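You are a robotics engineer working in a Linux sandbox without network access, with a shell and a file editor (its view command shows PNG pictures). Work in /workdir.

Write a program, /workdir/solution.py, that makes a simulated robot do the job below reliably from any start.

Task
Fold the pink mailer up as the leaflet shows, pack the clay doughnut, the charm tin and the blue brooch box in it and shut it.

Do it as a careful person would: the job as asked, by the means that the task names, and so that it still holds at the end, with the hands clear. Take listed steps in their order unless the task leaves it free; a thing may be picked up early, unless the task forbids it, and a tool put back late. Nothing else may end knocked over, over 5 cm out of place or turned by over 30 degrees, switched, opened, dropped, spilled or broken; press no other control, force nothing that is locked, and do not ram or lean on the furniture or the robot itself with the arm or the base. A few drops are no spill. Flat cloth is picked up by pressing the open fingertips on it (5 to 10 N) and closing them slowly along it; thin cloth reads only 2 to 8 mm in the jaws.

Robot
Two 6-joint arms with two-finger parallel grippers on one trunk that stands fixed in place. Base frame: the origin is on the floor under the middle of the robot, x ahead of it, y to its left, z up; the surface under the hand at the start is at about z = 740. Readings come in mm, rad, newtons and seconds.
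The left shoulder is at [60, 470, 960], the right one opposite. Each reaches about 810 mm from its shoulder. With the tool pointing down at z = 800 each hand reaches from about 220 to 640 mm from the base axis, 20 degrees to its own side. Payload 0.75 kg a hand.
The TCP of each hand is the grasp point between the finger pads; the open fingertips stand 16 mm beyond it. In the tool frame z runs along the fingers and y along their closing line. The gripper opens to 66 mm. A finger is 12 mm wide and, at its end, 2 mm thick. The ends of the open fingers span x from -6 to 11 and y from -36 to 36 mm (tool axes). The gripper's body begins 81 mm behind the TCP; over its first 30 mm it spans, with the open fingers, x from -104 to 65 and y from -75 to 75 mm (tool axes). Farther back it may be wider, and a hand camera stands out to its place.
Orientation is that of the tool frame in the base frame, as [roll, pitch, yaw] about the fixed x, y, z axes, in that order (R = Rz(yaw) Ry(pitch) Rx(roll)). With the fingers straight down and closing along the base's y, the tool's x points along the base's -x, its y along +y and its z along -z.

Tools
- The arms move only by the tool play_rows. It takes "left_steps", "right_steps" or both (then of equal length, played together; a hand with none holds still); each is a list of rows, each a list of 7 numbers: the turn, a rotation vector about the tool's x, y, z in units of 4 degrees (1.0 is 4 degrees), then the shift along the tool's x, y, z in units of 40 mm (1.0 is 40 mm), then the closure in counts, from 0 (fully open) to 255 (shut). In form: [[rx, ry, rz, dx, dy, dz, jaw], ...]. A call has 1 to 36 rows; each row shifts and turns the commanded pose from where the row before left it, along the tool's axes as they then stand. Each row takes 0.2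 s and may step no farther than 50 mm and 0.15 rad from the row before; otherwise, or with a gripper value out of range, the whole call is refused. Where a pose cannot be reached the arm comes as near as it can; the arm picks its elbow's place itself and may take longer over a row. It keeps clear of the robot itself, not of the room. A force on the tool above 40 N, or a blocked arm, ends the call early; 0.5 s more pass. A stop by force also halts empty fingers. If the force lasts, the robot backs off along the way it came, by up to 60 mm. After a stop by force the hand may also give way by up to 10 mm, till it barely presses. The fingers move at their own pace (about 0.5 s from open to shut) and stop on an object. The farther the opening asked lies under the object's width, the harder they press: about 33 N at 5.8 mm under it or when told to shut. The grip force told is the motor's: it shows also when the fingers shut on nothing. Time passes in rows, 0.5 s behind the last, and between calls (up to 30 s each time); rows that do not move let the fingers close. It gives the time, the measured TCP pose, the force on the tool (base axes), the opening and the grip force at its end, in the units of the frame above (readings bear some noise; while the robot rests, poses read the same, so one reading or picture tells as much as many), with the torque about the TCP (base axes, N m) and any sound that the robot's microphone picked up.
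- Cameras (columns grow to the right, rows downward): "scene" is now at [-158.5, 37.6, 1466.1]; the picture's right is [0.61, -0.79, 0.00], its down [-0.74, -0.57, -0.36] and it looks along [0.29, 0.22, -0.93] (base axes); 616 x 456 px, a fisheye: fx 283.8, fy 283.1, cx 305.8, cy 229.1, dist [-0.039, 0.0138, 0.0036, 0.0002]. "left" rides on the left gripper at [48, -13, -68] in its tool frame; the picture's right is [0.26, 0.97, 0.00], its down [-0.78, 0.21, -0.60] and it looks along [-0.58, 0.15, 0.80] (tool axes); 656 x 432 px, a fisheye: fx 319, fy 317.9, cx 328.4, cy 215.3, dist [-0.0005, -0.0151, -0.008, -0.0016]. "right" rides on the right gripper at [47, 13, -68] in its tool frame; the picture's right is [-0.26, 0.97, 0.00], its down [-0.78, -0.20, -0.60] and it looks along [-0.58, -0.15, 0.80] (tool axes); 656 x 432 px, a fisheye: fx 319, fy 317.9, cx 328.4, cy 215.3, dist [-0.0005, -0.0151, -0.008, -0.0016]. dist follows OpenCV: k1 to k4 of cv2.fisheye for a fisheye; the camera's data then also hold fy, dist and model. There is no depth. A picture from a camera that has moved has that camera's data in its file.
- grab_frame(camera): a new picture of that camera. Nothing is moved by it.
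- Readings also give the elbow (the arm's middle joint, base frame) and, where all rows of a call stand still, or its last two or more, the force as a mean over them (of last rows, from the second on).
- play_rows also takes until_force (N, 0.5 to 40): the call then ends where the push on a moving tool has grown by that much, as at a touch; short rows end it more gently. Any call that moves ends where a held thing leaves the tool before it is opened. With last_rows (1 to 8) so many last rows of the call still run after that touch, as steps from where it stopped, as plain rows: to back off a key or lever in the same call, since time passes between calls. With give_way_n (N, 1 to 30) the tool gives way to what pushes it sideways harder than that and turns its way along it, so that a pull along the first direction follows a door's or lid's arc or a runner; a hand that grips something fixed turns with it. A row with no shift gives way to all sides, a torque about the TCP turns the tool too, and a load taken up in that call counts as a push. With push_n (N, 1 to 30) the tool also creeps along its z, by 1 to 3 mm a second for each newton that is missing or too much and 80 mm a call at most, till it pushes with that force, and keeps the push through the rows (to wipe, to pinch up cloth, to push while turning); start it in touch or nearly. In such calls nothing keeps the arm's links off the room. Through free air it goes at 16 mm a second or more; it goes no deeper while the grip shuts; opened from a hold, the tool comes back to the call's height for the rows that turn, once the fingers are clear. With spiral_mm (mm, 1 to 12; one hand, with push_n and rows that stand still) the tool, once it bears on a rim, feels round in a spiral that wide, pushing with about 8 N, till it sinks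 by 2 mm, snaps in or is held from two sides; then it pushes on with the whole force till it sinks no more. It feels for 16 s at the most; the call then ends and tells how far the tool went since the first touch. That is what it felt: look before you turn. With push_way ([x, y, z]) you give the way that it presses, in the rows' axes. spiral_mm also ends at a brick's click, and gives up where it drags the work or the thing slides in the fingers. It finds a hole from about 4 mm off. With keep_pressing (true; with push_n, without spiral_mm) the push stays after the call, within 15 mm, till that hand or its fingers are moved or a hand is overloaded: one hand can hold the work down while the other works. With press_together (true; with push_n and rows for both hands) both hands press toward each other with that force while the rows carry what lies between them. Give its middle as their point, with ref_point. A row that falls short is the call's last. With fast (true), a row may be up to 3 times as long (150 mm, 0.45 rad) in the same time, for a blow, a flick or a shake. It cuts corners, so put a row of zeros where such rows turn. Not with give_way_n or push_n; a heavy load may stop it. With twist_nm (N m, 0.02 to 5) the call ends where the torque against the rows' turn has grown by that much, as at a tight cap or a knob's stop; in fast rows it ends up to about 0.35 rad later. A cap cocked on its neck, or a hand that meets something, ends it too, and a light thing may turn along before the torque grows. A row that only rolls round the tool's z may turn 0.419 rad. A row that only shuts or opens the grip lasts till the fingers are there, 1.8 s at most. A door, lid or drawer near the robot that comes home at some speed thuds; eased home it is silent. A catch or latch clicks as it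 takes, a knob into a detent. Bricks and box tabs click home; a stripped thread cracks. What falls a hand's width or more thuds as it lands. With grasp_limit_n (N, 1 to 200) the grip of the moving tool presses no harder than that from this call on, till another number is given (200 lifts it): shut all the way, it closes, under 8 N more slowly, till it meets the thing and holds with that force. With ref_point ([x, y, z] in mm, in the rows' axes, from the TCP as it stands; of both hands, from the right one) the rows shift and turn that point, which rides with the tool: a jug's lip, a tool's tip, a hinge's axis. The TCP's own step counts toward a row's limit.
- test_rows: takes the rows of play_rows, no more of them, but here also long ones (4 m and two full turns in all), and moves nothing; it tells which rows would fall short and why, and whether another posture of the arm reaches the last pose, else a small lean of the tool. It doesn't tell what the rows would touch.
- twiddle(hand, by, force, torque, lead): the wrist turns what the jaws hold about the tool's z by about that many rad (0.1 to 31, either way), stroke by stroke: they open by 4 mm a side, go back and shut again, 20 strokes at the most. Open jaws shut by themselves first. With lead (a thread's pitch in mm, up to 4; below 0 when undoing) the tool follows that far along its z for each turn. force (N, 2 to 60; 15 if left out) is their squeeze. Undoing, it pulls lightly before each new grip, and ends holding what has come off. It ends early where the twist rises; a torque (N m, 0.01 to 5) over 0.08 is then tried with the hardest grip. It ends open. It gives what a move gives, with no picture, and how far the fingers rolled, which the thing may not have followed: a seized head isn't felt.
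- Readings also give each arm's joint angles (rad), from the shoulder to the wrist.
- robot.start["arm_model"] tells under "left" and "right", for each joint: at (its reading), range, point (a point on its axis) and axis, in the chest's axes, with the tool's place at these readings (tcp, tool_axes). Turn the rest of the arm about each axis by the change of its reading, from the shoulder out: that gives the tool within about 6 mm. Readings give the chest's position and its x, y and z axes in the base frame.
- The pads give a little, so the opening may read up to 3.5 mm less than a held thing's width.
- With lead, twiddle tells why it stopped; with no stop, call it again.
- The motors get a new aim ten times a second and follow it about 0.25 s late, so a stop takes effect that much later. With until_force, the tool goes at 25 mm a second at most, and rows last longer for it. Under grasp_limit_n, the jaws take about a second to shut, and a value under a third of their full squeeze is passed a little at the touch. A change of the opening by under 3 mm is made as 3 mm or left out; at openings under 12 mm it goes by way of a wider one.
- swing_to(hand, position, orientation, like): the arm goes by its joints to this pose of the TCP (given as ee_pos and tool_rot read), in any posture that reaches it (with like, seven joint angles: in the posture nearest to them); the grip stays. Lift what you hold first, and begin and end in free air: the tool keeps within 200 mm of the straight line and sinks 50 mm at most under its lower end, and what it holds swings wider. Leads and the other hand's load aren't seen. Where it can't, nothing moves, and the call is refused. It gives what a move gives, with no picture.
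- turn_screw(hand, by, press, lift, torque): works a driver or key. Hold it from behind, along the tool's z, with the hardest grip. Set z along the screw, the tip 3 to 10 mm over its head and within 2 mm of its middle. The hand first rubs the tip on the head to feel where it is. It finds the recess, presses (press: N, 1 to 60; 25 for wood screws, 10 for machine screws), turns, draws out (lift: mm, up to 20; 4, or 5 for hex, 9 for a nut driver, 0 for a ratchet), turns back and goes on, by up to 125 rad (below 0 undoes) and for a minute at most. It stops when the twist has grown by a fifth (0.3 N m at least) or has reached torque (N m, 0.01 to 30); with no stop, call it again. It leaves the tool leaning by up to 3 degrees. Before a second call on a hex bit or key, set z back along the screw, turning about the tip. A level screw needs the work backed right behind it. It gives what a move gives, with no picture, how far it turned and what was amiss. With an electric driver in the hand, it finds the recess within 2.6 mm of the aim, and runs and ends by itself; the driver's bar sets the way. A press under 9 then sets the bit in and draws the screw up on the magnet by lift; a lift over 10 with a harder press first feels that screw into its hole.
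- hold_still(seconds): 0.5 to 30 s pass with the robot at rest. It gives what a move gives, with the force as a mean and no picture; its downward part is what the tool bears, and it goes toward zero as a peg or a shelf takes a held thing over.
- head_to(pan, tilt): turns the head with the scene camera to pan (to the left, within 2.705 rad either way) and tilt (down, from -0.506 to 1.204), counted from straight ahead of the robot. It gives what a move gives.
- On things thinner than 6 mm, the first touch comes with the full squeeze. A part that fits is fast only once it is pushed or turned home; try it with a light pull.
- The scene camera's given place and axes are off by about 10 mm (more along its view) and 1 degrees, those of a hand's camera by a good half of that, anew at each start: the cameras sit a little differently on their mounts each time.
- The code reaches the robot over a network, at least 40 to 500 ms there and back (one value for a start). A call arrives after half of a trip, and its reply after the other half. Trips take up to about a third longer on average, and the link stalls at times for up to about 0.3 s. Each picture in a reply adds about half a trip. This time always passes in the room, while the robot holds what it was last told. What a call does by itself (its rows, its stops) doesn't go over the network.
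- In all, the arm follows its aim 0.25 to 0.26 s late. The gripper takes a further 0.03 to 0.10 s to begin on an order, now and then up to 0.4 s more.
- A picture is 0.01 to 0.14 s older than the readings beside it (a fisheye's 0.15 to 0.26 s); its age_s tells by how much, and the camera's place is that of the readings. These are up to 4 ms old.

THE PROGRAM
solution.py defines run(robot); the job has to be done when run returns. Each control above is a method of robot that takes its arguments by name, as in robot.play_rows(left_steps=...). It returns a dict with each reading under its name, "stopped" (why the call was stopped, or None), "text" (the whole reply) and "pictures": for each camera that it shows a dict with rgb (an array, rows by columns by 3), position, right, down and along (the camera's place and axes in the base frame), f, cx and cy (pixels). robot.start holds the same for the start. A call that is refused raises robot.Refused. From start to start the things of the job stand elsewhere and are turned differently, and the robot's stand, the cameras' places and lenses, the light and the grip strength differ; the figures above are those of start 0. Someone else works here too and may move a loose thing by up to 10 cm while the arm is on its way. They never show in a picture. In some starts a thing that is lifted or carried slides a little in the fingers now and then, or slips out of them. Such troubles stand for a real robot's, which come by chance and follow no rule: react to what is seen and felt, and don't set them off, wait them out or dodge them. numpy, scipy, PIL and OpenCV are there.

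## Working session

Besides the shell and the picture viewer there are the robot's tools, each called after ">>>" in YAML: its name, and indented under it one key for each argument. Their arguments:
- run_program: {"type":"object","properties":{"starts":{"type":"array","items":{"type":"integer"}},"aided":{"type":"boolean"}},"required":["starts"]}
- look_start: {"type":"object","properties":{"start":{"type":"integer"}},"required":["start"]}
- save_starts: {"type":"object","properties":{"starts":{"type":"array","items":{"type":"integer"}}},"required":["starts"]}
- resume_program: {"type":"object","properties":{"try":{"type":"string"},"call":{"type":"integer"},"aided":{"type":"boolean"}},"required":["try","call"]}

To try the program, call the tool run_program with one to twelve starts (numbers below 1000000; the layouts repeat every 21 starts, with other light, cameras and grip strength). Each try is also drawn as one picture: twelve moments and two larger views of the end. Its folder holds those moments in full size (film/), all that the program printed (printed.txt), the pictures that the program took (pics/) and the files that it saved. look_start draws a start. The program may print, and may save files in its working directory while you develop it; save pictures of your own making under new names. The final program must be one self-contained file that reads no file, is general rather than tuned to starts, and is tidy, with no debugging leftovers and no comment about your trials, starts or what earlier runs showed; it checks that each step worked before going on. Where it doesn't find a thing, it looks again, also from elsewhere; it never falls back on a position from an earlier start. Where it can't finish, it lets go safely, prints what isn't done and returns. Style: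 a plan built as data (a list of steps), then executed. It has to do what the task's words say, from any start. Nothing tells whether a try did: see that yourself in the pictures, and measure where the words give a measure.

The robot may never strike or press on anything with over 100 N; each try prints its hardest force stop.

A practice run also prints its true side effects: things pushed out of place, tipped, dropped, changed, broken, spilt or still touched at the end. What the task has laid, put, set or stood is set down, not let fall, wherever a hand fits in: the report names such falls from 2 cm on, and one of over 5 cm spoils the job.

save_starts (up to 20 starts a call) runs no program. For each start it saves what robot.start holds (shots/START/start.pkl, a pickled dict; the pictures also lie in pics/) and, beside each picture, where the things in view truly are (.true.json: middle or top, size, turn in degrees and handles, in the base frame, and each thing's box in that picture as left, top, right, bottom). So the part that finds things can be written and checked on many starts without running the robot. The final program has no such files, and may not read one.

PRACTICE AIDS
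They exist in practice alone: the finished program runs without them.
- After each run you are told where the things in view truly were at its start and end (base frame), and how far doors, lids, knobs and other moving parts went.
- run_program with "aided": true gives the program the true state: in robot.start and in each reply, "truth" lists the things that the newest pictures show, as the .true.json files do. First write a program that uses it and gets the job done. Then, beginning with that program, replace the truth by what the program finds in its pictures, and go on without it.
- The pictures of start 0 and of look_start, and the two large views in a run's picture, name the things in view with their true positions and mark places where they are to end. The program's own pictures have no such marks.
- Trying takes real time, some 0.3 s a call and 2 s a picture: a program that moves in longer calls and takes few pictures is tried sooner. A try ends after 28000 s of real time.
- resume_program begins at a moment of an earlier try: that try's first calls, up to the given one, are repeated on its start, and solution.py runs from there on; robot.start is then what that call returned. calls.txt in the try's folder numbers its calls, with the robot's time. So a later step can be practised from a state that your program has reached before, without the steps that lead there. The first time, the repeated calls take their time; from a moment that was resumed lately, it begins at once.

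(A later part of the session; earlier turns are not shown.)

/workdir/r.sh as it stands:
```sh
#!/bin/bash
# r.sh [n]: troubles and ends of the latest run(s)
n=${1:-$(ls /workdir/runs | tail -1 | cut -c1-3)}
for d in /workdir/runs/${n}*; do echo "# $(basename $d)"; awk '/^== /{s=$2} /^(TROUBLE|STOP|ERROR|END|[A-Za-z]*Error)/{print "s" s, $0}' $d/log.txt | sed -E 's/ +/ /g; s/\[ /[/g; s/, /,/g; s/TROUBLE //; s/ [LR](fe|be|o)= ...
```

>>> run_program:
  starts: [29,30,31,32,33,35,36,37]
  aided: true

```text
start 29: the program ran to its end; ended at 127 s after 94 calls; force stops 0; side effects: none; picture: runs/050_start29/film.png
truly, at the start (base frame, mm): pink mailer middle [352.0, 174.0, 741.0], turned -85.0 degrees; clay doughnut middle [537.0, -145.0, 749.0], turned -80.0 degrees; pink mailer inside top [356.0, 175.0, 743.0], turned -85.0 degrees; charm tin middle [496.0, -37.0, 750.0], turned -91.0 degrees; blue brooch box middle [566.0, 388.0, 750.0], turned -146.0 degrees; pink mailer left inner wall middle [337.0, 348.0, 741.0], turned to 0.0 degrees (shut 90.0, open 0.0); pink mailer left wall top middle [339.0, 319.0, 741.0], turned to 0.0 degrees (shut 90.0, open 0.0); pink mailer left outer wall middle [342.0, 289.0, 741.0], turned to -0.0 degrees (shut 90.0, open 0.0); pink mailer left back ear middle [424.0, 291.0, 741.0], turned to 0.0 degrees (shut 90.0, open 0.0); pink mailer left front ear middle [261.0, 277.0, 741.0], turned to -0.0 degrees (shut 90.0, open 0.0); pink mailer left lid wing middle [508.0, 284.0, 741.0], turned to 0.0 degrees (shut 90.0, open 0.0); pink mailer right inner wall middle [367.0, 1.0, 741.0], turned to 0.0 degrees (shut 90.0, open 0.0); pink mailer right front ear middle [280.0, 58.0, 741.0], turned to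 -0.0 degrees (shut 90.0, open 0.0); pink mailer right wall top middle [364.0, 30.0, 741.0], turned to 0.0 degrees (shut 90.0, open 0.0); pink mailer back wall middle [435.0, 181.0, 741.0], turned to -0.0 degrees (shut 90.0, open 0.0); pink mailer right outer wall middle [362.0, 60.0, 741.0], turned to -0.0 degrees (shut 90.0, open 0.0)
truly, at the end (base frame, mm): pink mailer middle [352.0, 174.0, 741.0], turned -85.0 degrees; clay doughnut middle [537.0, -145.0, 749.0], turned -80.0 degrees; pink mailer inside top [356.0, 175.0, 743.0], turned -85.0 degrees; charm tin middle [496.0, -37.0, 750.0], turned -91.0 degrees; blue brooch box middle [566.0, 388.0, 750.0], turned -146.0 degrees; pink mailer left inner wall middle [337.0, 348.0, 741.0], turned to 0.0 degrees (shut 90.0, open 0.0); pink mailer left wall top middle [339.0, 319.0, 741.0], turned to 0.0 degrees (shut 90.0, open 0.0); pink mailer left front ear middle [261.0, 277.0, 741.0], turned to -0.0 degrees (shut 90.0, open 0.0); pink mailer left outer wall middle [342.0, 289.0, 741.0], turned to -0.0 degrees (shut 90.0, open 0.0); pink mailer left back ear middle [424.0, 291.0, 741.0], turned to 0.0 degrees (shut 90.0, open 0.0); pink mailer front wall middle [269.0, 167.0, 741.0], turned to 0.0 degrees (shut 90.0, open 0.0); pink mailer left lid wing middle [508.0, 284.0, 741.0], turned to 0.0 degrees (shut 90.0, open 0.0); pink mailer back wall middle [435.0, 181.0, 741.0], turned to -0.0 degrees (shut 90.0, open 0.0); pink mailer lid middle [516.0, 188.0, 741.0], turned to -0.0 degrees (shut 90.0, open 0.0); pink mailer right front ear middle [280.0, 58.0, 741.0], turned to -0.0 degrees (shut 90.0, open 0.0); pink mailer right outer wall middle [362.0, 60.0, 741.0], turned to -0.0 degrees (shut 90.0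, open 0.0)
truly, parts that move: pink mailer left inner wall turns from 90 (shut) to 0 (open) degrees: 0 at the start, 0 to 0 on the way, 0 at the end; pink mailer left wall top turns from 90 (shut) to 0 (open) degrees: 0 at the start, 0 to 0 on the way, 0 at the end; pink mailer left outer wall turns from 90 (shut) to 0 (open) degrees: -0 at the start, -0 to -0 on the way, -0 at the end; pink mailer left back ear turns from 90 (shut) to 0 (open) degrees: 0 at the start, 0 to 0 on the way, 0 at the end; pink mailer left front ear turns from 90 (shut) to 0 (open) degrees: -0 at the start, -0 to -0 on the way, -0 at the end; pink mailer left lid wing turns from 90 (shut) to 0 (open) degrees: 0 at the start, 0 to 0 on the way, 0 at the end; pink mailer right inner wall turns from 90 (shut) to 0 (open) degrees: 0 at the start, 0 to 0 on the way, 0 at the end; pink mailer right front ear turns from 90 (shut) to 0 (open) degrees: -0 at the start, -0 to -0 on the way, -0 at the end

start 30: the program ran to its end; ended at 1181 s after 684 calls; force stops 0; side effects: none; picture: runs/050_start30/film.png
truly, at the start (base frame, mm): pink mailer middle [318.0, 175.0, 741.0], turned -122.0 degrees; clay doughnut middle [576.0, -44.0, 749.0], turned 92.0 degrees; pink mailer inside top [322.0, 173.0, 743.0], turned -122.0 degrees; charm tin middle [383.0, -178.0, 750.0], turned 34.0 degrees; blue brooch box middle [552.0, 362.0, 750.0], turned 132.0 degrees; pink mailer left wall top middle [396.0, 297.0, 741.0], turned to 0.0 degrees (shut 90.0, open 0.0); pink mailer left outer wall middle [380.0, 272.0, 741.0], turned to -0.0 degrees (shut 90.0, open 0.0); pink mailer left inner wall middle [412.0, 322.0, 741.0], turned to 0.0 degrees (shut 90.0, open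 0.0); pink mailer left back ear middle [446.0, 223.0, 741.0], turned to 0.0 degrees (shut 90.0, open 0.0); pink mailer left front ear middle [308.0, 311.0, 741.0], turned to -0.0 degrees (shut 90.0, open 0.0); pink mailer left lid wing middle [510.0, 167.0, 741.0], turned to 0.0 degrees (shut 90.0, open 0.0); pink mailer back wall middle [388.0, 130.0, 741.0], turned to -0.0 degrees (shut 90.0, open 0.0); pink mailer right lid wing middle [406.0, 5.0, 741.0], turned to 0.0 degrees (shut 90.0, open 0.0); pink mailer right back ear middle [328.0, 38.0, 741.0], turned to 0.0 degrees (shut 90.0, open 0.0); pink mailer front wall middle [248.0, 219.0, 741.0], turned to 0.0 degrees (shut 90.0, open 0.0); pink mailer lid middle [457.0, 87.0, 741.0], turned to -0.0 degrees (shut 90.0, open 0.0)
truly, at the end (base frame, mm): pink mailer middle [297.0, 123.0, 741.0], turned -104.0 degrees; charm tin middle [257.0, 98.0, 753.0], turned 151.0 degrees; blue brooch box middle [278.0, 170.0, 753.0], turned 167.0 degrees; pink mailer left lid wing middle [319.0, 195.0, 826.0], turned to 94.7 degrees (shut 90.0, open 0.0); pink mailer left wall top middle [317.0, 206.0, 794.0], turned to 92.1 degrees (shut 90.0, open 0.0); pink mailer tuck flap middle [263.0, 131.0, 868.0], turned to 79.1 degrees (shut 90.0, open 0.0); pink mailer left outer wall middle [318.0, 209.0, 768.0], turned to 89.5 degrees (shut 90.0, open 0.0); pink mailer left inner wall middle [316.0, 202.0, 768.0], turned to 87.2 degrees (shut 90.0, open 0.0); pink mailer lid middle [317.0, 118.0, 837.0], turned to 38.5 degrees (shut 90.0, open 0.0); pink mailer front wall middle [242.0, 136.0, 768.0], turned to 89.5 degrees (shut 90.0, open 0.0); pink mailer back wall middle [351.0, 110.0, 768.0], turned to 91.1 degrees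 (shut 90.0, open 0.0); pink mailer right lid wing middle [283.0, 48.0, 826.0], turned to 92.6 degrees (shut 90.0, open 0.0); pink mailer right wall top middle [277.0, 40.0, 794.0], turned to 91.9 degrees (shut 90.0, open 0.0); pink mailer right outer wall middle [276.0, 37.0, 768.0], turned to 89.5 degrees (shut 90.0, open 0.0)
truly, parts that move: pink mailer left wall top turns from 90 (shut) to 0 (open) degrees: 0 at the start, 0 to 98.3 on the way, 92.1 at the end; pink mailer left outer wall turns from 90 (shut) to 0 (open) degrees: -0 at the start, -3 to 90.5 on the way, 89.5 at the end; pink mailer left inner wall turns from 90 (shut) to 0 (open) degrees: 0 at the start, 0 to 106.8 on the way, 87.2 at the end; pink mailer left back ear turns from 90 (shut) to 0 (open) degrees: 0 at the start, -7.4 to 141.1 on the way, 89.5 at the end; pink mailer left front ear turns from 90 (shut) to 0 (open) degrees: -0 at the start, -8.5 to 154.3 on the way, 89.5 at the end; pink mailer left lid wing turns from 90 (shut) to 0 (open) degrees: 0 at the start, -1.7 to 161.1 on the way, 94.7 at the end; pink mailer back wall turns from 90 (shut) to 0 (open) degrees: -0 at the start, -0 to 139.5 on the way, 91.1 at the end; pink mailer right lid wing turns from 90 (shut) to 0 (open) degrees: 0 at the start, -5 to 158.7 on the way, 92.6 at the end

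start 31: the program ran to its end; ended at 1170 s after 666 calls; force stops 0; side effects: none; picture: runs/050_start31/film.png
truly, at the start (base frame, mm): pink mailer middle [427.0, 168.0, 741.0], turned -60.0 degrees; clay doughnut middle [530.0, -173.0, 749.0], turned 30.0 degrees; pink mailer inside top [430.0, 170.0, 743.0], turned -60.0 degrees; charm tin middle [444.0, -124.0, 750.0], turned -21.0 degrees; blue brooch box middle [444.0, 393.0, 750.0], turned -150.0 degrees; pink mailer left outer wall middle [369.0, 267.0, 741.0], turned to -0.0 degrees (shut 90.0, open 0.0); pink mailer left front ear middle [301.0, 222.0, 741.0], turned to -0.0 degrees (shut 90.0, open 0.0); pink mailer left wall top middle [354.0, 293.0, 741.0], turned to 0.0 degrees (shut 90.0, open 0.0); pink mailer left inner wall middle [340.0, 318.0, 741.0], turned to 0.0 degrees (shut 90.0, open 0.0); pink mailer front wall middle [355.0, 126.0, 741.0], turned to 0.0 degrees (shut 90.0, open 0.0); pink mailer left back ear middle [443.0, 304.0, 741.0], turned to 0.0 degrees (shut 90.0, open 0.0); pink mailer back wall middle [499.0, 209.0, 741.0], turned to -0.0 degrees (shut 90.0, open 0.0); pink mailer left lid wing middle [522.0, 334.0, 741.0], turned to 0.0 degrees (shut 90.0, open 0.0); pink mailer right front ear middle [411.0, 32.0, 741.0], turned to -0.0 degrees (shut 90.0, open 0.0); pink mailer right outer wall middle [484.0, 68.0, 741.0], turned to -0.0 degrees (shut 90.0, open 0.0); pink mailer lid middle [569.0, 250.0, 741.0], turned to -0.0 degrees (shut 90.0, open 0.0)
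truly, at the end (base frame, mm): pink mailer left wall top middle [308.0, 149.0, 794.0], turned to 92.3 degrees (shut 90.0, open 0.0); pink mailer left outer wall middle [308.0, 152.0, 768.0], turned to 89.5 degrees (shut 90.0, open 0.0); pink mailer left lid wing middle [308.0, 141.0, 773.0], turned to 89.3 degrees (shut 90.0, open 0.0); pink mailer lid middle [307.0, 64.0, 792.0], turned to 91.2 degrees (shut 90.0, open 0.0); pink mailer front wall middle [250.0, 65.0, 768.0], turned to 89.2 degrees (shut 90.0, open 0.0); pink mailer back wall middle [363.0, 63.0, 768.0], turned to 91.2 degrees (shut 90.0, open 0.0); pink mailer right wall top middle [306.0, -21.0, 795.0], turned to 90.0 degrees (shut 90.0, open 0.0); pink mailer right inner wall middle [306.0, -18.0, 768.0], turned to 89.2 degrees (shut 90.0, open 0.0)
truly, parts that move: pink mailer left outer wall turns from 90 (shut) to 0 (open) degrees: -0 at the start, -2.6 to 90.5 on the way, 89.5 at the end; pink mailer left front ear turns from 90 (shut) to 0 (open) degrees: -0 at the start, -5.9 to 156 on the way, 89.5 at the end; pink mailer left wall top turns from 90 (shut) to 0 (open) degrees: 0 at the start, 0 to 99.1 on the way, 92.3 at the end; pink mailer left inner wall turns from 90 (shut) to 0 (open) degrees: 0 at the start, 0 to 109.8 on the way, 86.9 at the end; pink mailer front wall turns from 90 (shut) to 0 (open) degrees: 0 at the start, 0 to 138.8 on the way, 89.2 at the end; pink mailer left back ear turns from 90 (shut) to 0 (open) degrees: 0 at the start, -3.5 to 139.8 on the way, 89.5 at the end; pink mailer back wall turns from 90 (shut) to 0 (open) degrees: -0 at the start, -0 to 136.9 on the way, 91.2 at the end; pink mailer left lid wing turns from 90 (shut) to 0 (open) degrees: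 0 at the start, -0.5 to 158.5 on the way, 89.3 at the end

start 32: the program ran to its end; ended at 1169 s after 692 calls; force stops 0; side effects: none; picture: runs/050_start32/film.png
truly, at the start (base frame, mm): pink mailer middle [360.0, 47.0, 741.0], turned -60.0 degrees; clay doughnut middle [622.0, -142.0, 749.0], turned -169.0 degrees; pink mailer inside top [363.0, 49.0, 743.0], turned -60.0 degrees; charm tin middle [554.0, -90.0, 750.0], turned -13.0 degrees; blue brooch box middle [555.0, 323.0, 750.0], turned 102.0 degrees; pink mailer right front ear middle [344.0, -89.0, 741.0], turned to -0.0 degrees (shut 90.0, open 0.0); pink mailer right outer wall middle [417.0, -53.0, 741.0], turned to -0.0 degrees (shut 90.0, open 0.0); pink mailer right wall top middle [432.0, -78.0, 741.0], turned to 0.0 degrees (shut 90.0, open 0.0); pink mailer front wall middle [288.0, 5.0, 741.0], turned to 0.0 degrees (shut 90.0, open 0.0); pink mailer right inner wall middle [447.0, -104.0, 741.0], turned to 0.0 degrees (shut 90.0, open 0.0); pink mailer right back ear middle [485.0, -7.0, 741.0], turned to 0.0 degrees (shut 90.0, open 0.0); pink mailer left wall top middle [287.0, 172.0, 741.0], turned to 0.0 degrees (shut 90.0, open 0.0); pink mailer left outer wall middle [302.0, 146.0, 741.0], turned to -0.0 degrees (shut 90.0, open 0.0); pink mailer back wall middle [431.0, 89.0, 741.0], turned to -0.0 degrees (shut 90.0, open 0.0); pink mailer left inner wall middle [272.0, 197.0, 741.0], turned to 0.0 degrees (shut 90.0, open 0.0); pink mailer left back ear middle [375.0, 183.0, 741.0], turned to 0.0 degrees (shut 90.0, open 0.0)
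truly, at the end (base frame, mm): pink mailer right wall top middle [318.0, -22.0, 794.0], turned to 92.3 degrees (shut 90.0, open 0.0); pink mailer left wall top middle [309.0, 148.0, 794.0], turned to 91.8 degrees (shut 90.0, open 0.0); pink mailer right outer wall middle [319.0, -25.0, 768.0], turned to 89.5 degrees (shut 90.0, open 0.0); pink mailer left outer wall middle [309.0, 152.0, 768.0], turned to 89.5 degrees (shut 90.0, open 0.0); pink mailer right inner wall middle [318.0, -18.0, 768.0], turned to 87.0 degrees (shut 90.0, open 0.0); pink mailer left inner wall middle [310.0, 145.0, 768.0], turned to 87.4 degrees (shut 90.0, open 0.0); pink mailer right lid wing middle [318.0, -12.0, 773.0], turned to 94.5 degrees (shut 90.0, open 0.0); pink mailer left lid wing middle [310.0, 139.0, 773.0], turned to 93.9 degrees (shut 90.0, open 0.0); pink mailer lid middle [315.0, 63.0, 792.0], turned to 91.5 degrees (shut 90.0, open 0.0); pink mailer front wall middle [257.0, 60.0, 768.0], turned to 89.4 degrees (shut 90.0, open 0.0); pink mailer tuck flap middle [260.0, 60.0, 767.0], turned to 88.0 degrees (shut 90.0, open 0.0); pink mailer back wall middle [370.0, 66.0, 768.0], turned to 90.9 degrees (shut 90.0, open 0.0)
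truly, parts that move: pink mailer right front ear turns from 90 (shut) to 0 (open) degrees: -0 at the start, -0.9 to 166.7 on the way, 89.7 at the end; pink mailer right outer wall turns from 90 (shut) to 0 (open) degrees: -0 at the start, -0 to 90.4 on the way, 89.5 at the end; pink mailer right wall top turns from 90 (shut) to 0 (open) degrees: 0 at the start, -0.1 to 98.3 on the way, 92.3 at the end; pink mailer front wall turns from 90 (shut) to 0 (open) degrees: 0 at the start, 0 to 139.2 on the way, 89.4 at the end; pink mailer right inner wall turns from 90 (shut) to 0 (open) degrees: 0 at the start, 0 to 108.3 on the way, 87 at the end; pink mailer right back ear turns from 90 (shut) to 0 (open) degrees: 0 at the start, -1.3 to 165.6 on the way, 89.6 at the end; pink mailer left wall top turns from 90 (shut) to 0 (open) degrees: 0 at the start, 0 to 98.2 on the way, 91.8 at the end; pink mailer left outer wall turns from 90 (shut) to 0 (open) degrees: -0 at the start, -3 to 90.5 on the way, 89.5 at the end

start 33: the program ran to its end; ended at 737 s after 406 calls; force stops 3, the hardest at 52 N; side effects: none; picture: runs/050_start33/film.png
truly, at the start (base frame, mm): pink mailer middle [315.0, 82.0, 741.0], turned -79.0 degrees; clay doughnut middle [456.0, -167.0, 749.0], turned -136.0 degrees; pink mailer inside top [319.0, 83.0, 743.0], turned -79.0 degrees; charm tin middle [487.0, -93.0, 750.0], turned 54.0 degrees; blue brooch box middle [521.0, 411.0, 750.0], turned 59.0 degrees; pink mailer left back ear middle [373.0, 206.0, 741.0], turned to 0.0 degrees (shut 90.0, open 0.0); pink mailer left lid wing middle [458.0, 209.0, 741.0], turned to 0.0 degrees (shut 90.0, open 0.0); pink mailer left wall top middle [286.0,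 225.0, 741.0], turned to 0.0 degrees (shut 90.0, open 0.0); pink mailer left outer wall middle [292.0, 195.0, 741.0], turned to -0.0 degrees (shut 90.0, open 0.0); pink mailer left inner wall middle [281.0, 253.0, 741.0], turned to 0.0 degrees (shut 90.0, open 0.0); pink mailer back wall middle [396.0, 99.0, 741.0], turned to -0.0 degrees (shut 90.0, open 0.0); pink mailer lid middle [476.0, 114.0, 741.0], turned to -0.0 degrees (shut 90.0, open 0.0); pink mailer left front ear middle [213.0, 174.0, 741.0], turned to -0.0 degrees (shut 90.0, open 0.0); pink mailer tuck flap middle [552.0, 130.0, 741.0], turned to -0.0 degrees (shut 90.0, open 0.0); pink mailer right front ear middle [256.0, -41.0, 741.0], turned to -0.0 degrees (shut 90.0, open 0.0); pink mailer right wall top middle [343.0, -60.0, 741.0], turned to 0.0 degrees (shut 90.0, open 0.0)
truly, at the end (base frame, mm): pink mailer middle [379.0, -12.0, 741.0], turned -87.0 degrees; clay doughnut middle [406.0, -404.0, 749.0], turned -156.0 degrees; pink mailer inside top [383.0, -12.0, 743.0], turned -87.0 degrees; charm tin middle [486.0, -453.0, 750.0], turned 49.0 degrees; blue brooch box middle [521.0, 411.0, 750.0], turned 59.0 degrees; pink mailer right inner wall middle [386.0, -186.0, 743.0], turned to 0.0 degrees (shut 90.0, open 0.0); pink mailer right lid wing middle [443.0, -106.0, 851.0], turned to 1.3 degrees (shut 90.0, open 0.0); pink mailer right wall top middle [385.0, -157.0, 742.0], turned to 0.6 degrees (shut 90.0, open 0.0); pink mailer left lid wing middle [435.0, 87.0, 851.0], turned to -0.4 degrees (shut 90.0, open 0.0); pink mailer right front ear middle [351.0, -98.0, 766.0], turned to 90.1 degrees (shut 90.0, open 0.0); pink mailer right outer wall middle [384.0, -127.0, 742.0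], turned to 0.6 degrees (shut 90.0, open 0.0); pink mailer left wall top middle [375.0, 73.0, 794.0], turned to 93.0 degrees (shut 90.0, open 0.0); pink mailer left outer wall middle [375.0, 76.0, 768.0], turned to 89.5 degrees (shut 90.0, open 0.0); pink mailer right back ear middle [415.0, -99.0, 767.0], turned to 82.5 degrees (shut 90.0, open 0.0); pink mailer tuck flap middle [443.0, -9.0, 927.0], turned to -0.0 degrees (shut 90.0, open 0.0)
truly, parts that move: pink mailer left back ear turns from 90 (shut) to 0 (open) degrees: 0 at the start, -5 to 141.3 on the way, 89.5 at the end; pink mailer left lid wing turns from 90 (shut) to 0 (open) degrees: 0 at the start, -0.4 to 0 on the way, -0.4 at the end; pink mailer left wall top turns from 90 (shut) to 0 (open) degrees: 0 at the start, 0 to 98.1 on the way, 93 at the end; pink mailer left outer wall turns from 90 (shut) to 0 (open) degrees: -0 at the start, -3.5 to 90.6 on the way, 89.5 at the end; pink mailer left inner wall turns from 90 (shut) to 0 (open) degrees: 0 at the start, 0 to 109.9 on the way, 86.3 at the end; pink mailer back wall turns from 90 (shut) to 0 (open) degrees: -0 at the start, -0 to 138.1 on the way, 88.2 at the end; pink mailer lid turns from 90 (shut) to 0 (open) degrees: -0 at the start, -2.8 to 1.9 on the way, -1 at the end; pink mailer left front ear turns from 90 (shut) to 0 (open) degrees: -0 at the start, -5.9 to 153.6 on the way, 89.5 at the end

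start 35: the program ran to its end; ended at 1221 s after 626 calls; force stops 3, the hardest at 44 N; side effects: none; picture: runs/050_start35/film.png
truly, at the start (base frame, mm): pink mailer middle [292.0, 147.0, 741.0], turned -102.0 degrees; clay doughnut middle [493.0, -169.0, 749.0], turned -81.0 degrees; pink mailer inside top [296.0, 146.0, 743.0], turned -102.0 degrees; charm tin middle [614.0, -92.0, 750.0], turned -176.0 degrees; blue brooch box middle [521.0, 400.0, 750.0], turned 31.0 degrees; pink mailer right back ear middle [348.0, 22.0, 741.0], turned to 0.0 degrees (shut 90.0, open 0.0); pink mailer right inner wall middle [255.0, -24.0, 741.0], turned to 0.0 degrees (shut 90.0, open 0.0); pink mailer right wall top middle [261.0, 5.0, 741.0], turned to 0.0 degrees (shut 90.0, open 0.0); pink mailer right lid wing middle [433.0, 17.0, 741.0], turned to 0.0 degrees (shut 90.0, open 0.0); pink mailer right outer wall middle [267.0, 34.0, 741.0], turned to -0.0 degrees (shut 90.0, open 0.0); pink mailer left back ear middle [395.0, 236.0, 741.0], turned to 0.0 degrees (shut 90.0, open 0.0); pink mailer left outer wall middle [317.0, 259.0, 741.0], turned to -0.0 degrees (shut 90.0, open 0.0); pink mailer right front ear middle [189.0, 57.0, 741.0], turned to -0.0 degrees (shut 90.0, open 0.0); pink mailer left wall top middle [323.0, 288.0, 741.0], turned to 0.0 degrees (shut 90.0, open 0.0); pink mailer back wall middle [373.0, 129.0, 741.0], turned to -0.0 degrees (shut 90.0, open 0.0); pink mailer left inner wall middle [329.0, 317.0, 741.0], turned to 0.0 degrees (shut 90.0, open 0.0)
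truly, at the end (base frame, mm): pink mailer middle [316.0, 54.0, 741.0], turned -87.0 degrees; pink mailer left wall top middle [311.0, 139.0, 794.0], turned to 92.0 degrees (shut 90.0, open 0.0); pink mailer left lid wing middle [311.0, 129.0, 783.0], turned to 94.8 degrees (shut 90.0, open 0.0); pink mailer left outer wall middle [311.0, 143.0, 768.0], turned to 89.5 degrees (shut 90.0, open 0.0); pink mailer lid middle [318.0, 54.0, 802.0], turned to 82.6 degrees (shut 90.0, open 0.0); pink mailer tuck flap middle [263.0, 52.0, 787.0], turned to 95.1 degrees (shut 90.0, open 0.0); pink mailer front wall middle [259.0, 51.0, 768.0], turned to 89.1 degrees (shut 90.0, open 0.0); pink mailer right wall top middle [320.0, -31.0, 794.0], turned to 92.5 degrees (shut 90.0, open 0.0); pink mailer back wall middle [372.0, 57.0, 768.0], turned to 89.3 degrees (shut 90.0, open 0.0)
truly, parts that move: pink mailer right back ear turns from 90 (shut) to 0 (open) degrees: 0 at the start, -0.9 to 166.2 on the way, 89.6 at the end; pink mailer right inner wall turns from 90 (shut) to 0 (open) degrees: 0 at the start, 0 to 107.4 on the way, 86.7 at the end; pink mailer right wall top turns from 90 (shut) to 0 (open) degrees: 0 at the start, -0.1 to 98.3 on the way, 92.5 at the end; pink mailer right lid wing turns from 90 (shut) to 0 (open) degrees: 0 at the start, -4.8 to 157.9 on the way, 92.7 at the end; pink mailer right outer wall turns from 90 (shut) to 0 (open) degrees: -0 at the start, -0 to 90.4 on the way, 89.5 at the end; pink mailer left back ear turns from 90 (shut) to 0 (open) degrees: 0 at the start, -5.3 to 140.2 on the way, 89.5 at the end; pink mailer left outer wall turns from 90 (shut) to 0 (open) degrees: -0 at the start, -2.5 to 90.5 on the way, 89.5 at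 the end; pink mailer right front ear turns from 90 (shut) to 0 (open) degrees: -0 at the start, -6.2 to 152.3 on the way, 89.5 at the end

start 36: the program ran to its end; ended at 1048 s after 591 calls; force stops 0; side effects: none; picture: runs/050_start36/film.png
truly, at the start (base frame, mm): pink mailer middle [356.0, 134.0, 741.0], turned -86.0 degrees; clay doughnut middle [551.0, -220.0, 749.0], turned -62.0 degrees; pink mailer inside top [360.0, 134.0, 743.0], turned -86.0 degrees; charm tin middle [616.0, -73.0, 750.0], turned 147.0 degrees; blue brooch box middle [564.0, 353.0, 750.0], turned -15.0 degrees; pink mailer right inner wall middle [367.0, -40.0, 741.0], turned to 0.0 degrees (shut 90.0, open 0.0); pink mailer right wall top middle [365.0, -11.0, 741.0], turned to 0.0 degrees (shut 90.0, open 0.0); pink mailer right outer wall middle [363.0, 19.0, 741.0], turned to -0.0 degrees (shut 90.0, open 0.0); pink mailer right front ear middle [281.0, 19.0, 741.0], turned to -0.0 degrees (shut 90.0, open 0.0); pink mailer right back ear middle [444.0, 29.0, 741.0], turned to 0.0 degrees (shut 90.0, open 0.0); pink mailer left outer wall middle [348.0, 248.0, 741.0], turned to -0.0 degrees (shut 90.0, open 0.0); pink mailer left wall top middle [346.0, 278.0, 741.0], turned to 0.0 degrees (shut 90.0, open 0.0); pink mailer front wall middle [273.0, 128.0, 741.0], turned to 0.0 degrees (shut 90.0, open 0.0); pink mailer left back ear middle [430.0, 248.0, 741.0], turned to 0.0 degrees (shut 90.0, open 0.0); pink mailer left inner wall middle [345.0, 307.0, 741.0], turned to 0.0 degrees (shut 90.0, open 0.0); pink mailer left front ear middle [267.0, 238.0, 741.0], turned to -0.0 degrees (shut 90.0, open 0.0)
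truly, at the end (base frame, mm): pink mailer middle [336.0, 69.0, 741.0], turned -86.0 degrees; charm tin middle [315.0, 28.0, 753.0], turned -129.0 degrees; blue brooch box middle [313.0, 101.0, 753.0], turned -81.0 degrees; pink mailer left lid wing middle [333.0, 144.0, 821.0], turned to 93.5 degrees (shut 90.0, open 0.0); pink mailer left wall top middle [330.0, 154.0, 794.0], turned to 92.2 degrees (shut 90.0, open 0.0); pink mailer left outer wall middle [330.0, 157.0, 768.0], turned to 89.5 degrees (shut 90.0, open 0.0); pink mailer left inner wall middle [330.0, 150.0, 768.0], turned to 87.0 degrees (shut 90.0, open 0.0); pink mailer tuck flap middle [295.0, 65.0, 861.0], turned to 74.7 degrees (shut 90.0, open 0.0); pink mailer lid middle [353.0, 70.0, 834.0], turned to 43.2 degrees (shut 90.0, open 0.0); pink mailer front wall middle [280.0, 64.0, 768.0], turned to 90.2 degrees (shut 90.0, open 0.0); pink mailer back wall middle [392.0, 73.0, 768.0], turned to 91.2 degrees (shut 90.0, open 0.0); pink mailer right wall top middle [343.0, -16.0, 794.0], turned to 91.0 degrees (shut 90.0, open 0.0)
truly, parts that move: pink mailer right inner wall turns from 90 (shut) to 0 (open) degrees: 0 at the start, 0 to 109 on the way, 88.2 at the end; pink mailer right wall top turns from 90 (shut) to 0 (open) degrees: 0 at the start, -0.2 to 98.3 on the way, 91 at the end; pink mailer right outer wall turns from 90 (shut) to 0 (open) degrees: -0 at the start, -0 to 90.5 on the way, 89.5 at the end; pink mailer right front ear turns from 90 (shut) to 0 (open) degrees: -0 at the start, -6.7 to 152.9 on the way, 89.5 at the end; pink mailer right back ear turns from 90 (shut) to 0 (open) degrees: 0 at the start, -1 to 164.5 on the way, 89.6 at the end; pink mailer left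 outer wall turns from 90 (shut) to 0 (open) degrees: -0 at the start, -3.1 to 90.4 on the way, 89.5 at the end; pink mailer left wall top turns from 90 (shut) to 0 (open) degrees: 0 at the start, 0 to 98.1 on the way, 92.2 at the end; pink mailer front wall turns from 90 (shut) to 0 (open) degrees: 0 at the start, 0 to 139.4 on the way, 90.2 at the end

start 37: the program ran to its end; ended at 785 s after 412 calls; force stops 3, the hardest at 50 N; side effects: none; picture: runs/050_start37/film.png
truly, at the start (base frame, mm): pink mailer middle [381.0, 203.0, 741.0], turned -91.0 degrees; clay doughnut middle [503.0, 37.0, 749.0], turned -39.0 degrees; pink mailer inside top [385.0, 203.0, 743.0], turned -91.0 degrees; charm tin middle [503.0, -119.0, 750.0], turned 15.0 degrees; blue brooch box middle [527.0, 375.0, 750.0], turned -19.0 degrees; pink mailer right inner wall middle [377.0, 29.0, 741.0], turned to 0.0 degrees (shut 90.0, open 0.0); pink mailer right wall top middle [378.0, 58.0, 741.0], turned to 0.0 degrees (shut 90.0, open 0.0); pink mailer right outer wall middle [378.0, 88.0, 741.0], turned to -0.0 degrees (shut 90.0, open 0.0); pink mailer right front ear middle [297.0, 95.0, 741.0], turned to -0.0 degrees (shut 90.0, open 0.0); pink mailer left outer wall middle [384.0, 318.0, 741.0], turned to -0.0 degrees (shut 90.0, open 0.0); pink mailer left wall top middle [385.0, 348.0, 741.0], turned to 0.0 degrees (shut 90.0, open 0.0); pink mailer left back ear middle [465.0, 311.0, 741.0], turned to 0.0 degrees (shut 90.0, open 0.0); pink mailer left inner wall middle [385.0, 377.0, 741.0], turned to 0.0 degrees (shut 90.0, open 0.0); pink mailer right back ear middle [460.0, 91.0, 741.0], turned to 0.0 degrees (shut 90.0, open 0.0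); pink mailer left front ear middle [302.0, 314.0, 741.0], turned to -0.0 degrees (shut 90.0, open 0.0); pink mailer back wall middle [464.0, 201.0, 741.0], turned to -0.0 degrees (shut 90.0, open 0.0)
truly, at the end (base frame, mm): pink mailer middle [383.0, -13.0, 741.0], turned -85.0 degrees; clay doughnut middle [501.0, -448.0, 749.0], turned -84.0 degrees; pink mailer inside top [387.0, -12.0, 743.0], turned -85.0 degrees; charm tin middle [417.0, -399.0, 750.0], turned -20.0 degrees; blue brooch box middle [527.0, 375.0, 750.0], turned -19.0 degrees; pink mailer right inner wall middle [399.0, -186.0, 743.0], turned to 0.1 degrees (shut 90.0, open 0.0); pink mailer right wall top middle [397.0, -157.0, 742.0], turned to 0.5 degrees (shut 90.0, open 0.0); pink mailer right lid wing middle [452.0, -103.0, 851.0], turned to 1.1 degrees (shut 90.0, open 0.0); pink mailer left lid wing middle [434.0, 89.0, 851.0], turned to -0.5 degrees (shut 90.0, open 0.0); pink mailer right front ear middle [360.0, -100.0, 766.0], turned to 91.0 degrees (shut 90.0, open 0.0); pink mailer right outer wall middle [394.0, -127.0, 742.0], turned to 0.7 degrees (shut 90.0, open 0.0); pink mailer left wall top middle [375.0, 72.0, 794.0], turned to 93.4 degrees (shut 90.0, open 0.0); pink mailer right back ear middle [424.0, -97.0, 767.0], turned to 81.9 degrees (shut 90.0, open 0.0); pink mailer left outer wall middle [374.0, 76.0, 768.0], turned to 89.5 degrees (shut 90.0, open 0.0); pink mailer tuck flap middle [447.0, -6.0, 927.0], turned to -0.0 degrees (shut 90.0, open 0.0)
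truly, parts that move: pink mailer right inner wall turns from 90 (shut) to 0 (open) degrees: 0 at the start, 0 to 0.5 on the way, 0.1 at the end; pink mailer right wall top turns from 90 (shut) to 0 (open) degrees: 0 at the start, -0.2 to 0.8 on the way, 0.5 at the end; pink mailer right outer wall turns from 90 (shut) to 0 (open) degrees: -0 at the start, -0.1 to 5.3 on the way, 0.7 at the end; pink mailer right front ear turns from 90 (shut) to 0 (open) degrees: -0 at the start, -5.8 to 154 on the way, 91 at the end; pink mailer left outer wall turns from 90 (shut) to 0 (open) degrees: -0 at the start, -3.1 to 90.6 on the way, 89.5 at the end; pink mailer left wall top turns from 90 (shut) to 0 (open) degrees: 0 at the start, 0 to 99 on the way, 93.4 at the end; pink mailer left back ear turns from 90 (shut) to 0 (open) degrees: 0 at the start, -6.6 to 139 on the way, 89.5 at the end; pink mailer left inner wall turns from 90 (shut) to 0 (open) degrees: 0 at the start, 0 to 111.1 on the way, 85.9 at the end
```

```bash
cd /workdir && ./r.sh
```

```text
# 050_start29
s1 36 look_closely:6 the clay doughnut is not where it was | M[352,174,741]a5 
s1 55 look_closely:6 the clay doughnut is not where it was | M[352,174,741]a5 
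s1 72 look_closely:6 the clay doughnut is not where it was | M[352,174,741]a5 
s1 89 look_closely:6 the clay doughnut is not where it was | M[352,174,741]a5 
s1 END t127 M[352,174,741]a5 clay do[160,-333,9]t0 charm t[128,-222,10]t0 blue br[235,195,10]t0 real 99 cpu 13
# 050_start30
s26 582 shut_lid:20 the tuck flap has not gone in behind the front wall | M[328,52,741]a1 front=89 back=92 lid=16 tuck=80 Lw=95 Lt=92 Li=87 Rw=93 Rt=92 Ri=87
s26 613 tuck_in:19 a pose was out of reach | M[314,83,741]a-19 front=90 lid=68 tuck=86 Lw=95 Lt=92 Li=87 Rw=93 Rt=92
s26 645 tuck_in:19 a pose was out of reach | M[314,92,741]a-21 front=90 lid=67 tuck=85 Lw=95 Lt=92 Li=87 Rw=93 Rt=92
s26 675 tuck_in:19 a pose was out of reach | M[312,105,741]a-21 front=90 lid=66 tuck=87 Lw=95 Lt=92 Li=87 Rw=93 Rt=92
s26 END t1180 M[297,123,741]a-14 front=90 back=91 lid=38 tuck=79 Lw=95 Lt=92 Li=87 Rw=93 Rt=92 clay do[22,15,12]t0 charm t[-35,-25,13]t0 blue br[-40,49,13]t0 real 1135 cpu 51
# 050_start31
s21 462 set_wing:21 the left wing does not stay square | M[368,48,741]a0 front=90 back=90 lid=-1 Lw=90 Li=87 Rw=94 Rt=93 Ri=88
s26 587 shut_lid:29 the lid does not stay shut | M[337,57,741]a-4 front=89 back=90 lid=82 tuck=96 Lw=89 Lt=92 Rw=94 Rt=90
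s26 614 shut_lid:29 the lid does not stay shut | M[307,64,741]a-1 front=89 back=90 lid=82 tuck=96 Lw=89 Lt=92 Rw=94 Rt=90
s26 641 shut_lid:29 the lid does not stay shut | M[307,64,741]a-1 front=89 back=91 lid=91 Lw=89 Lt=92 Li=87 Rw=94 Rt=90 Ri=89
s26 658 tuck_in:3 a pose was out of reach | M[307,64,741]a-1 front=89 back=91 lid=91 Lw=89 Lt=92 Li=87 Rw=94 Rt=90 Ri=89
s26 END t1170 M[307,64,741]a-1 front=89 back=91 lid=91 Lw=89 Lt=92 Li=87 Rt=90 Ri=89 clay do[58,-4,12]t0 charm t[-30,-32,13]t0 blue br[-20,33,13]t0 real 1110 cpu 53
# 050_start32
s1 38 look_closely:6 the charm tin is not where it was | M[360,47,741]a30 
s2 177 slide:13 the mailer does not slide to where the hands reach it | M[341,42,742]a3 
s26 638 shut_lid:29 the lid does not stay shut | M[340,54,741]a1 front=89 back=90 lid=82 tuck=96 Lw=94 Lt=92 Rw=94 Rt=92
s26 665 shut_lid:29 the lid does not stay shut | M[313,64,741]a3 front=89 back=90 lid=82 tuck=96 Lw=94 Lt=92 Rw=94 Rt=92
s26 END t1168 M[313,64,741]a3 front=89 back=91 lid=92 tuck=88 Lw=94 Lt=92 Li=87 Rw=94 Rt=92 Ri=87 clay do[41,-12,12]t0 charm t[-31,-34,13]t0 blue br[-23,32,13]t0 real 1111 cpu 57
# 050_start33
s13 313 lock_side:20 the left side wall has sprung open | M[366,-13,741]a-2 front=90 back=87 Lt=80 Rfe=91 Rbe=91 Rw=1 Ro=1
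s13 351 lock_side:23 a move was stopped: stopped in row 2 (left hand): the force on the tool passed its limit at 45 N (the readings are from after the stop); the commanded pose is now the measured one | M[367,-
s13 STOP 351 a move was stopped: stopped in row 2 (left hand): the force on the tool passed its limit at 45 N (the readings are from after the stop); the commanded pose is now the measured one
s13 378 lock_side:23 a move was stopped: stopped in row 2 (left hand): the force on the tool passed its limit at 52 N (the readings are from after the stop); the commanded pose is now the measured one | M[368,-
s13 STOP 378 a move was stopped: stopped in row 2 (left hand): the force on the tool passed its limit at 52 N (the readings are from after the stop); the commanded pose is now the measured one
s13 398 span_ears:12 a move was stopped: stopped in row 2 (right hand): the force on the tool passed its limit at 40 N (the readings are from after the stop); the commanded pose is now the measured one | M[379,
s13 STOP 398 a move was stopped: stopped in row 2 (right hand): the force on the tool passed its limit at 40 N (the readings are from after the stop); the commanded pose is now the measured one
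s13 END t737 M[379,-12,741]a3 Lt=93 Li=86 Rbe=82 Rw=1 clay do[29,-393,9]t0 charm t[109,-442,10]t0 blue br[148,421,10]t0 real 664 cpu 28
# 050_start35
s26 552 shut_lid:29 the lid does not stay shut | M[334,57,741]a1 front=89 back=90 lid=82 tuck=96 Lw=95 Lt=92 Rw=93 Rt=92
s26 572 shut_lid:23 a move was stopped: stopped in row 1 (left hand): the force on the tool passed its limit at 42 N (the readings are from after the stop); the commanded pose is now the measured one | M[334,57
s26 STOP 572 a move was stopped: stopped in row 1 (left hand): the force on the tool passed its limit at 42 N (the readings are from after the stop); the commanded pose is now the measured one
s26 595 shut_lid:23 a move was stopped: stopped in row 1 (left hand): the force on the tool passed its limit at 42 N (the readings are from after the stop); the commanded pose is now the measured one | M[314,58
s26 STOP 595 a move was stopped: stopped in row 1 (left hand): the force on the tool passed its limit at 42 N (the readings are from after the stop); the commanded pose is now the measured one
s26 618 shut_lid:23 a move was stopped: stopped in row 1 (left hand): the force on the tool passed its limit at 44 N (the readings are from after the stop); the commanded pose is now the measured one | M[316,54
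s26 STOP 618 a move was stopped: stopped in row 1 (left hand): the force on the tool passed its limit at 44 N (the readings are from after the stop); the commanded pose is now the measured one
s26 END t1221 M[316,54,741]a3 front=89 back=89 lid=83 tuck=95 Lw=95 Lt=92 Rw=93 Rt=92 clay do[39,-3,12]t0 charm t[-27,-36,13]t0 blue br[1,28,13]t0 real 1126 cpu 46
# 050_start36
s26 519 tuck_in:19 a pose was out of reach | M[352,58,742]a1 front=90 lid=77 tuck=126 Lw=94 Lt=92 Li=87 Rw=94 Rt=91 Ri=88
s26 541 back_up:6 a pose was out of reach | M[336,69,741]a4 front=90 back=91 lid=43 tuck=75 Lw=94 Lt=92 Li=87 Rw=94 Rt=91
s26 562 back_up:6 a pose was out of reach | M[336,69,741]a4 front=90 back=91 lid=43 tuck=75 Lw=94 Lt=92 Li=87 Rw=94 Rt=91 Ri=88
s26 583 back_up:6 a pose was out of reach | M[336,69,741]a4 front=90 back=91 lid=43 tuck=75 Lw=94 Lt=92 Li=87 Rw=94 Rt=91 Ri=88
s26 END t1048 M[336,69,741]a4 front=90 back=91 lid=43 tuck=75 Lw=94 Lt=92 Li=87 Rw=94 Rt=91 clay do[21,3,12]t0 charm t[-26,-36,13]t0 blue br[-23,36,13]t0 real 983 cpu 45
# 050_start37
s13 316 lock_side:20 the left side wall has sprung open | M[368,-13,741]a2 front=90 back=88 lid=-1 Lt=80 Rfe=94 Rbe=93 Rw=1 Ro=1
s13 355 lock_side:23 a move was stopped: stopped in row 2 (left hand): the force on the tool passed its limit at 47 N (the readings are from after the stop); the commanded pose is now the measured one | M[367,-
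s13 STOP 355 a move was stopped: stopped in row 2 (left hand): the force on the tool passed its limit at 47 N (the readings are from after the stop); the commanded pose is now the measured one
s13 376 span_ears:12 a move was stopped: stopped in row 2 (right hand): the force on the tool passed its limit at 40 N (the readings are from after the stop); the commanded pose is now the measured one | M[379,
s13 STOP 376 a move was stopped: stopped in row 2 (right hand): the force on the tool passed its limit at 40 N (the readings are from after the stop); the commanded pose is now the measured one
s13 404 lock_side:23 a move was stopped: stopped in row 2 (left hand): the force on the tool passed its limit at 50 N (the readings are from after the stop); the commanded pose is now the measured one | M[383,-
s13 STOP 404 a move was stopped: stopped in row 2 (left hand): the force on the tool passed its limit at 50 N (the readings are from after the stop); the commanded pose is now the measured one
s13 END t785 M[383,-13,741]a5 Lt=93 Li=86 Rfe=91 Rbe=82 Rw=1 Ro=1 clay do[77,-442,9]t0 charm t[-1,-386,10]t0 blue br[174,374,10]t0 real 699 cpu 28
```

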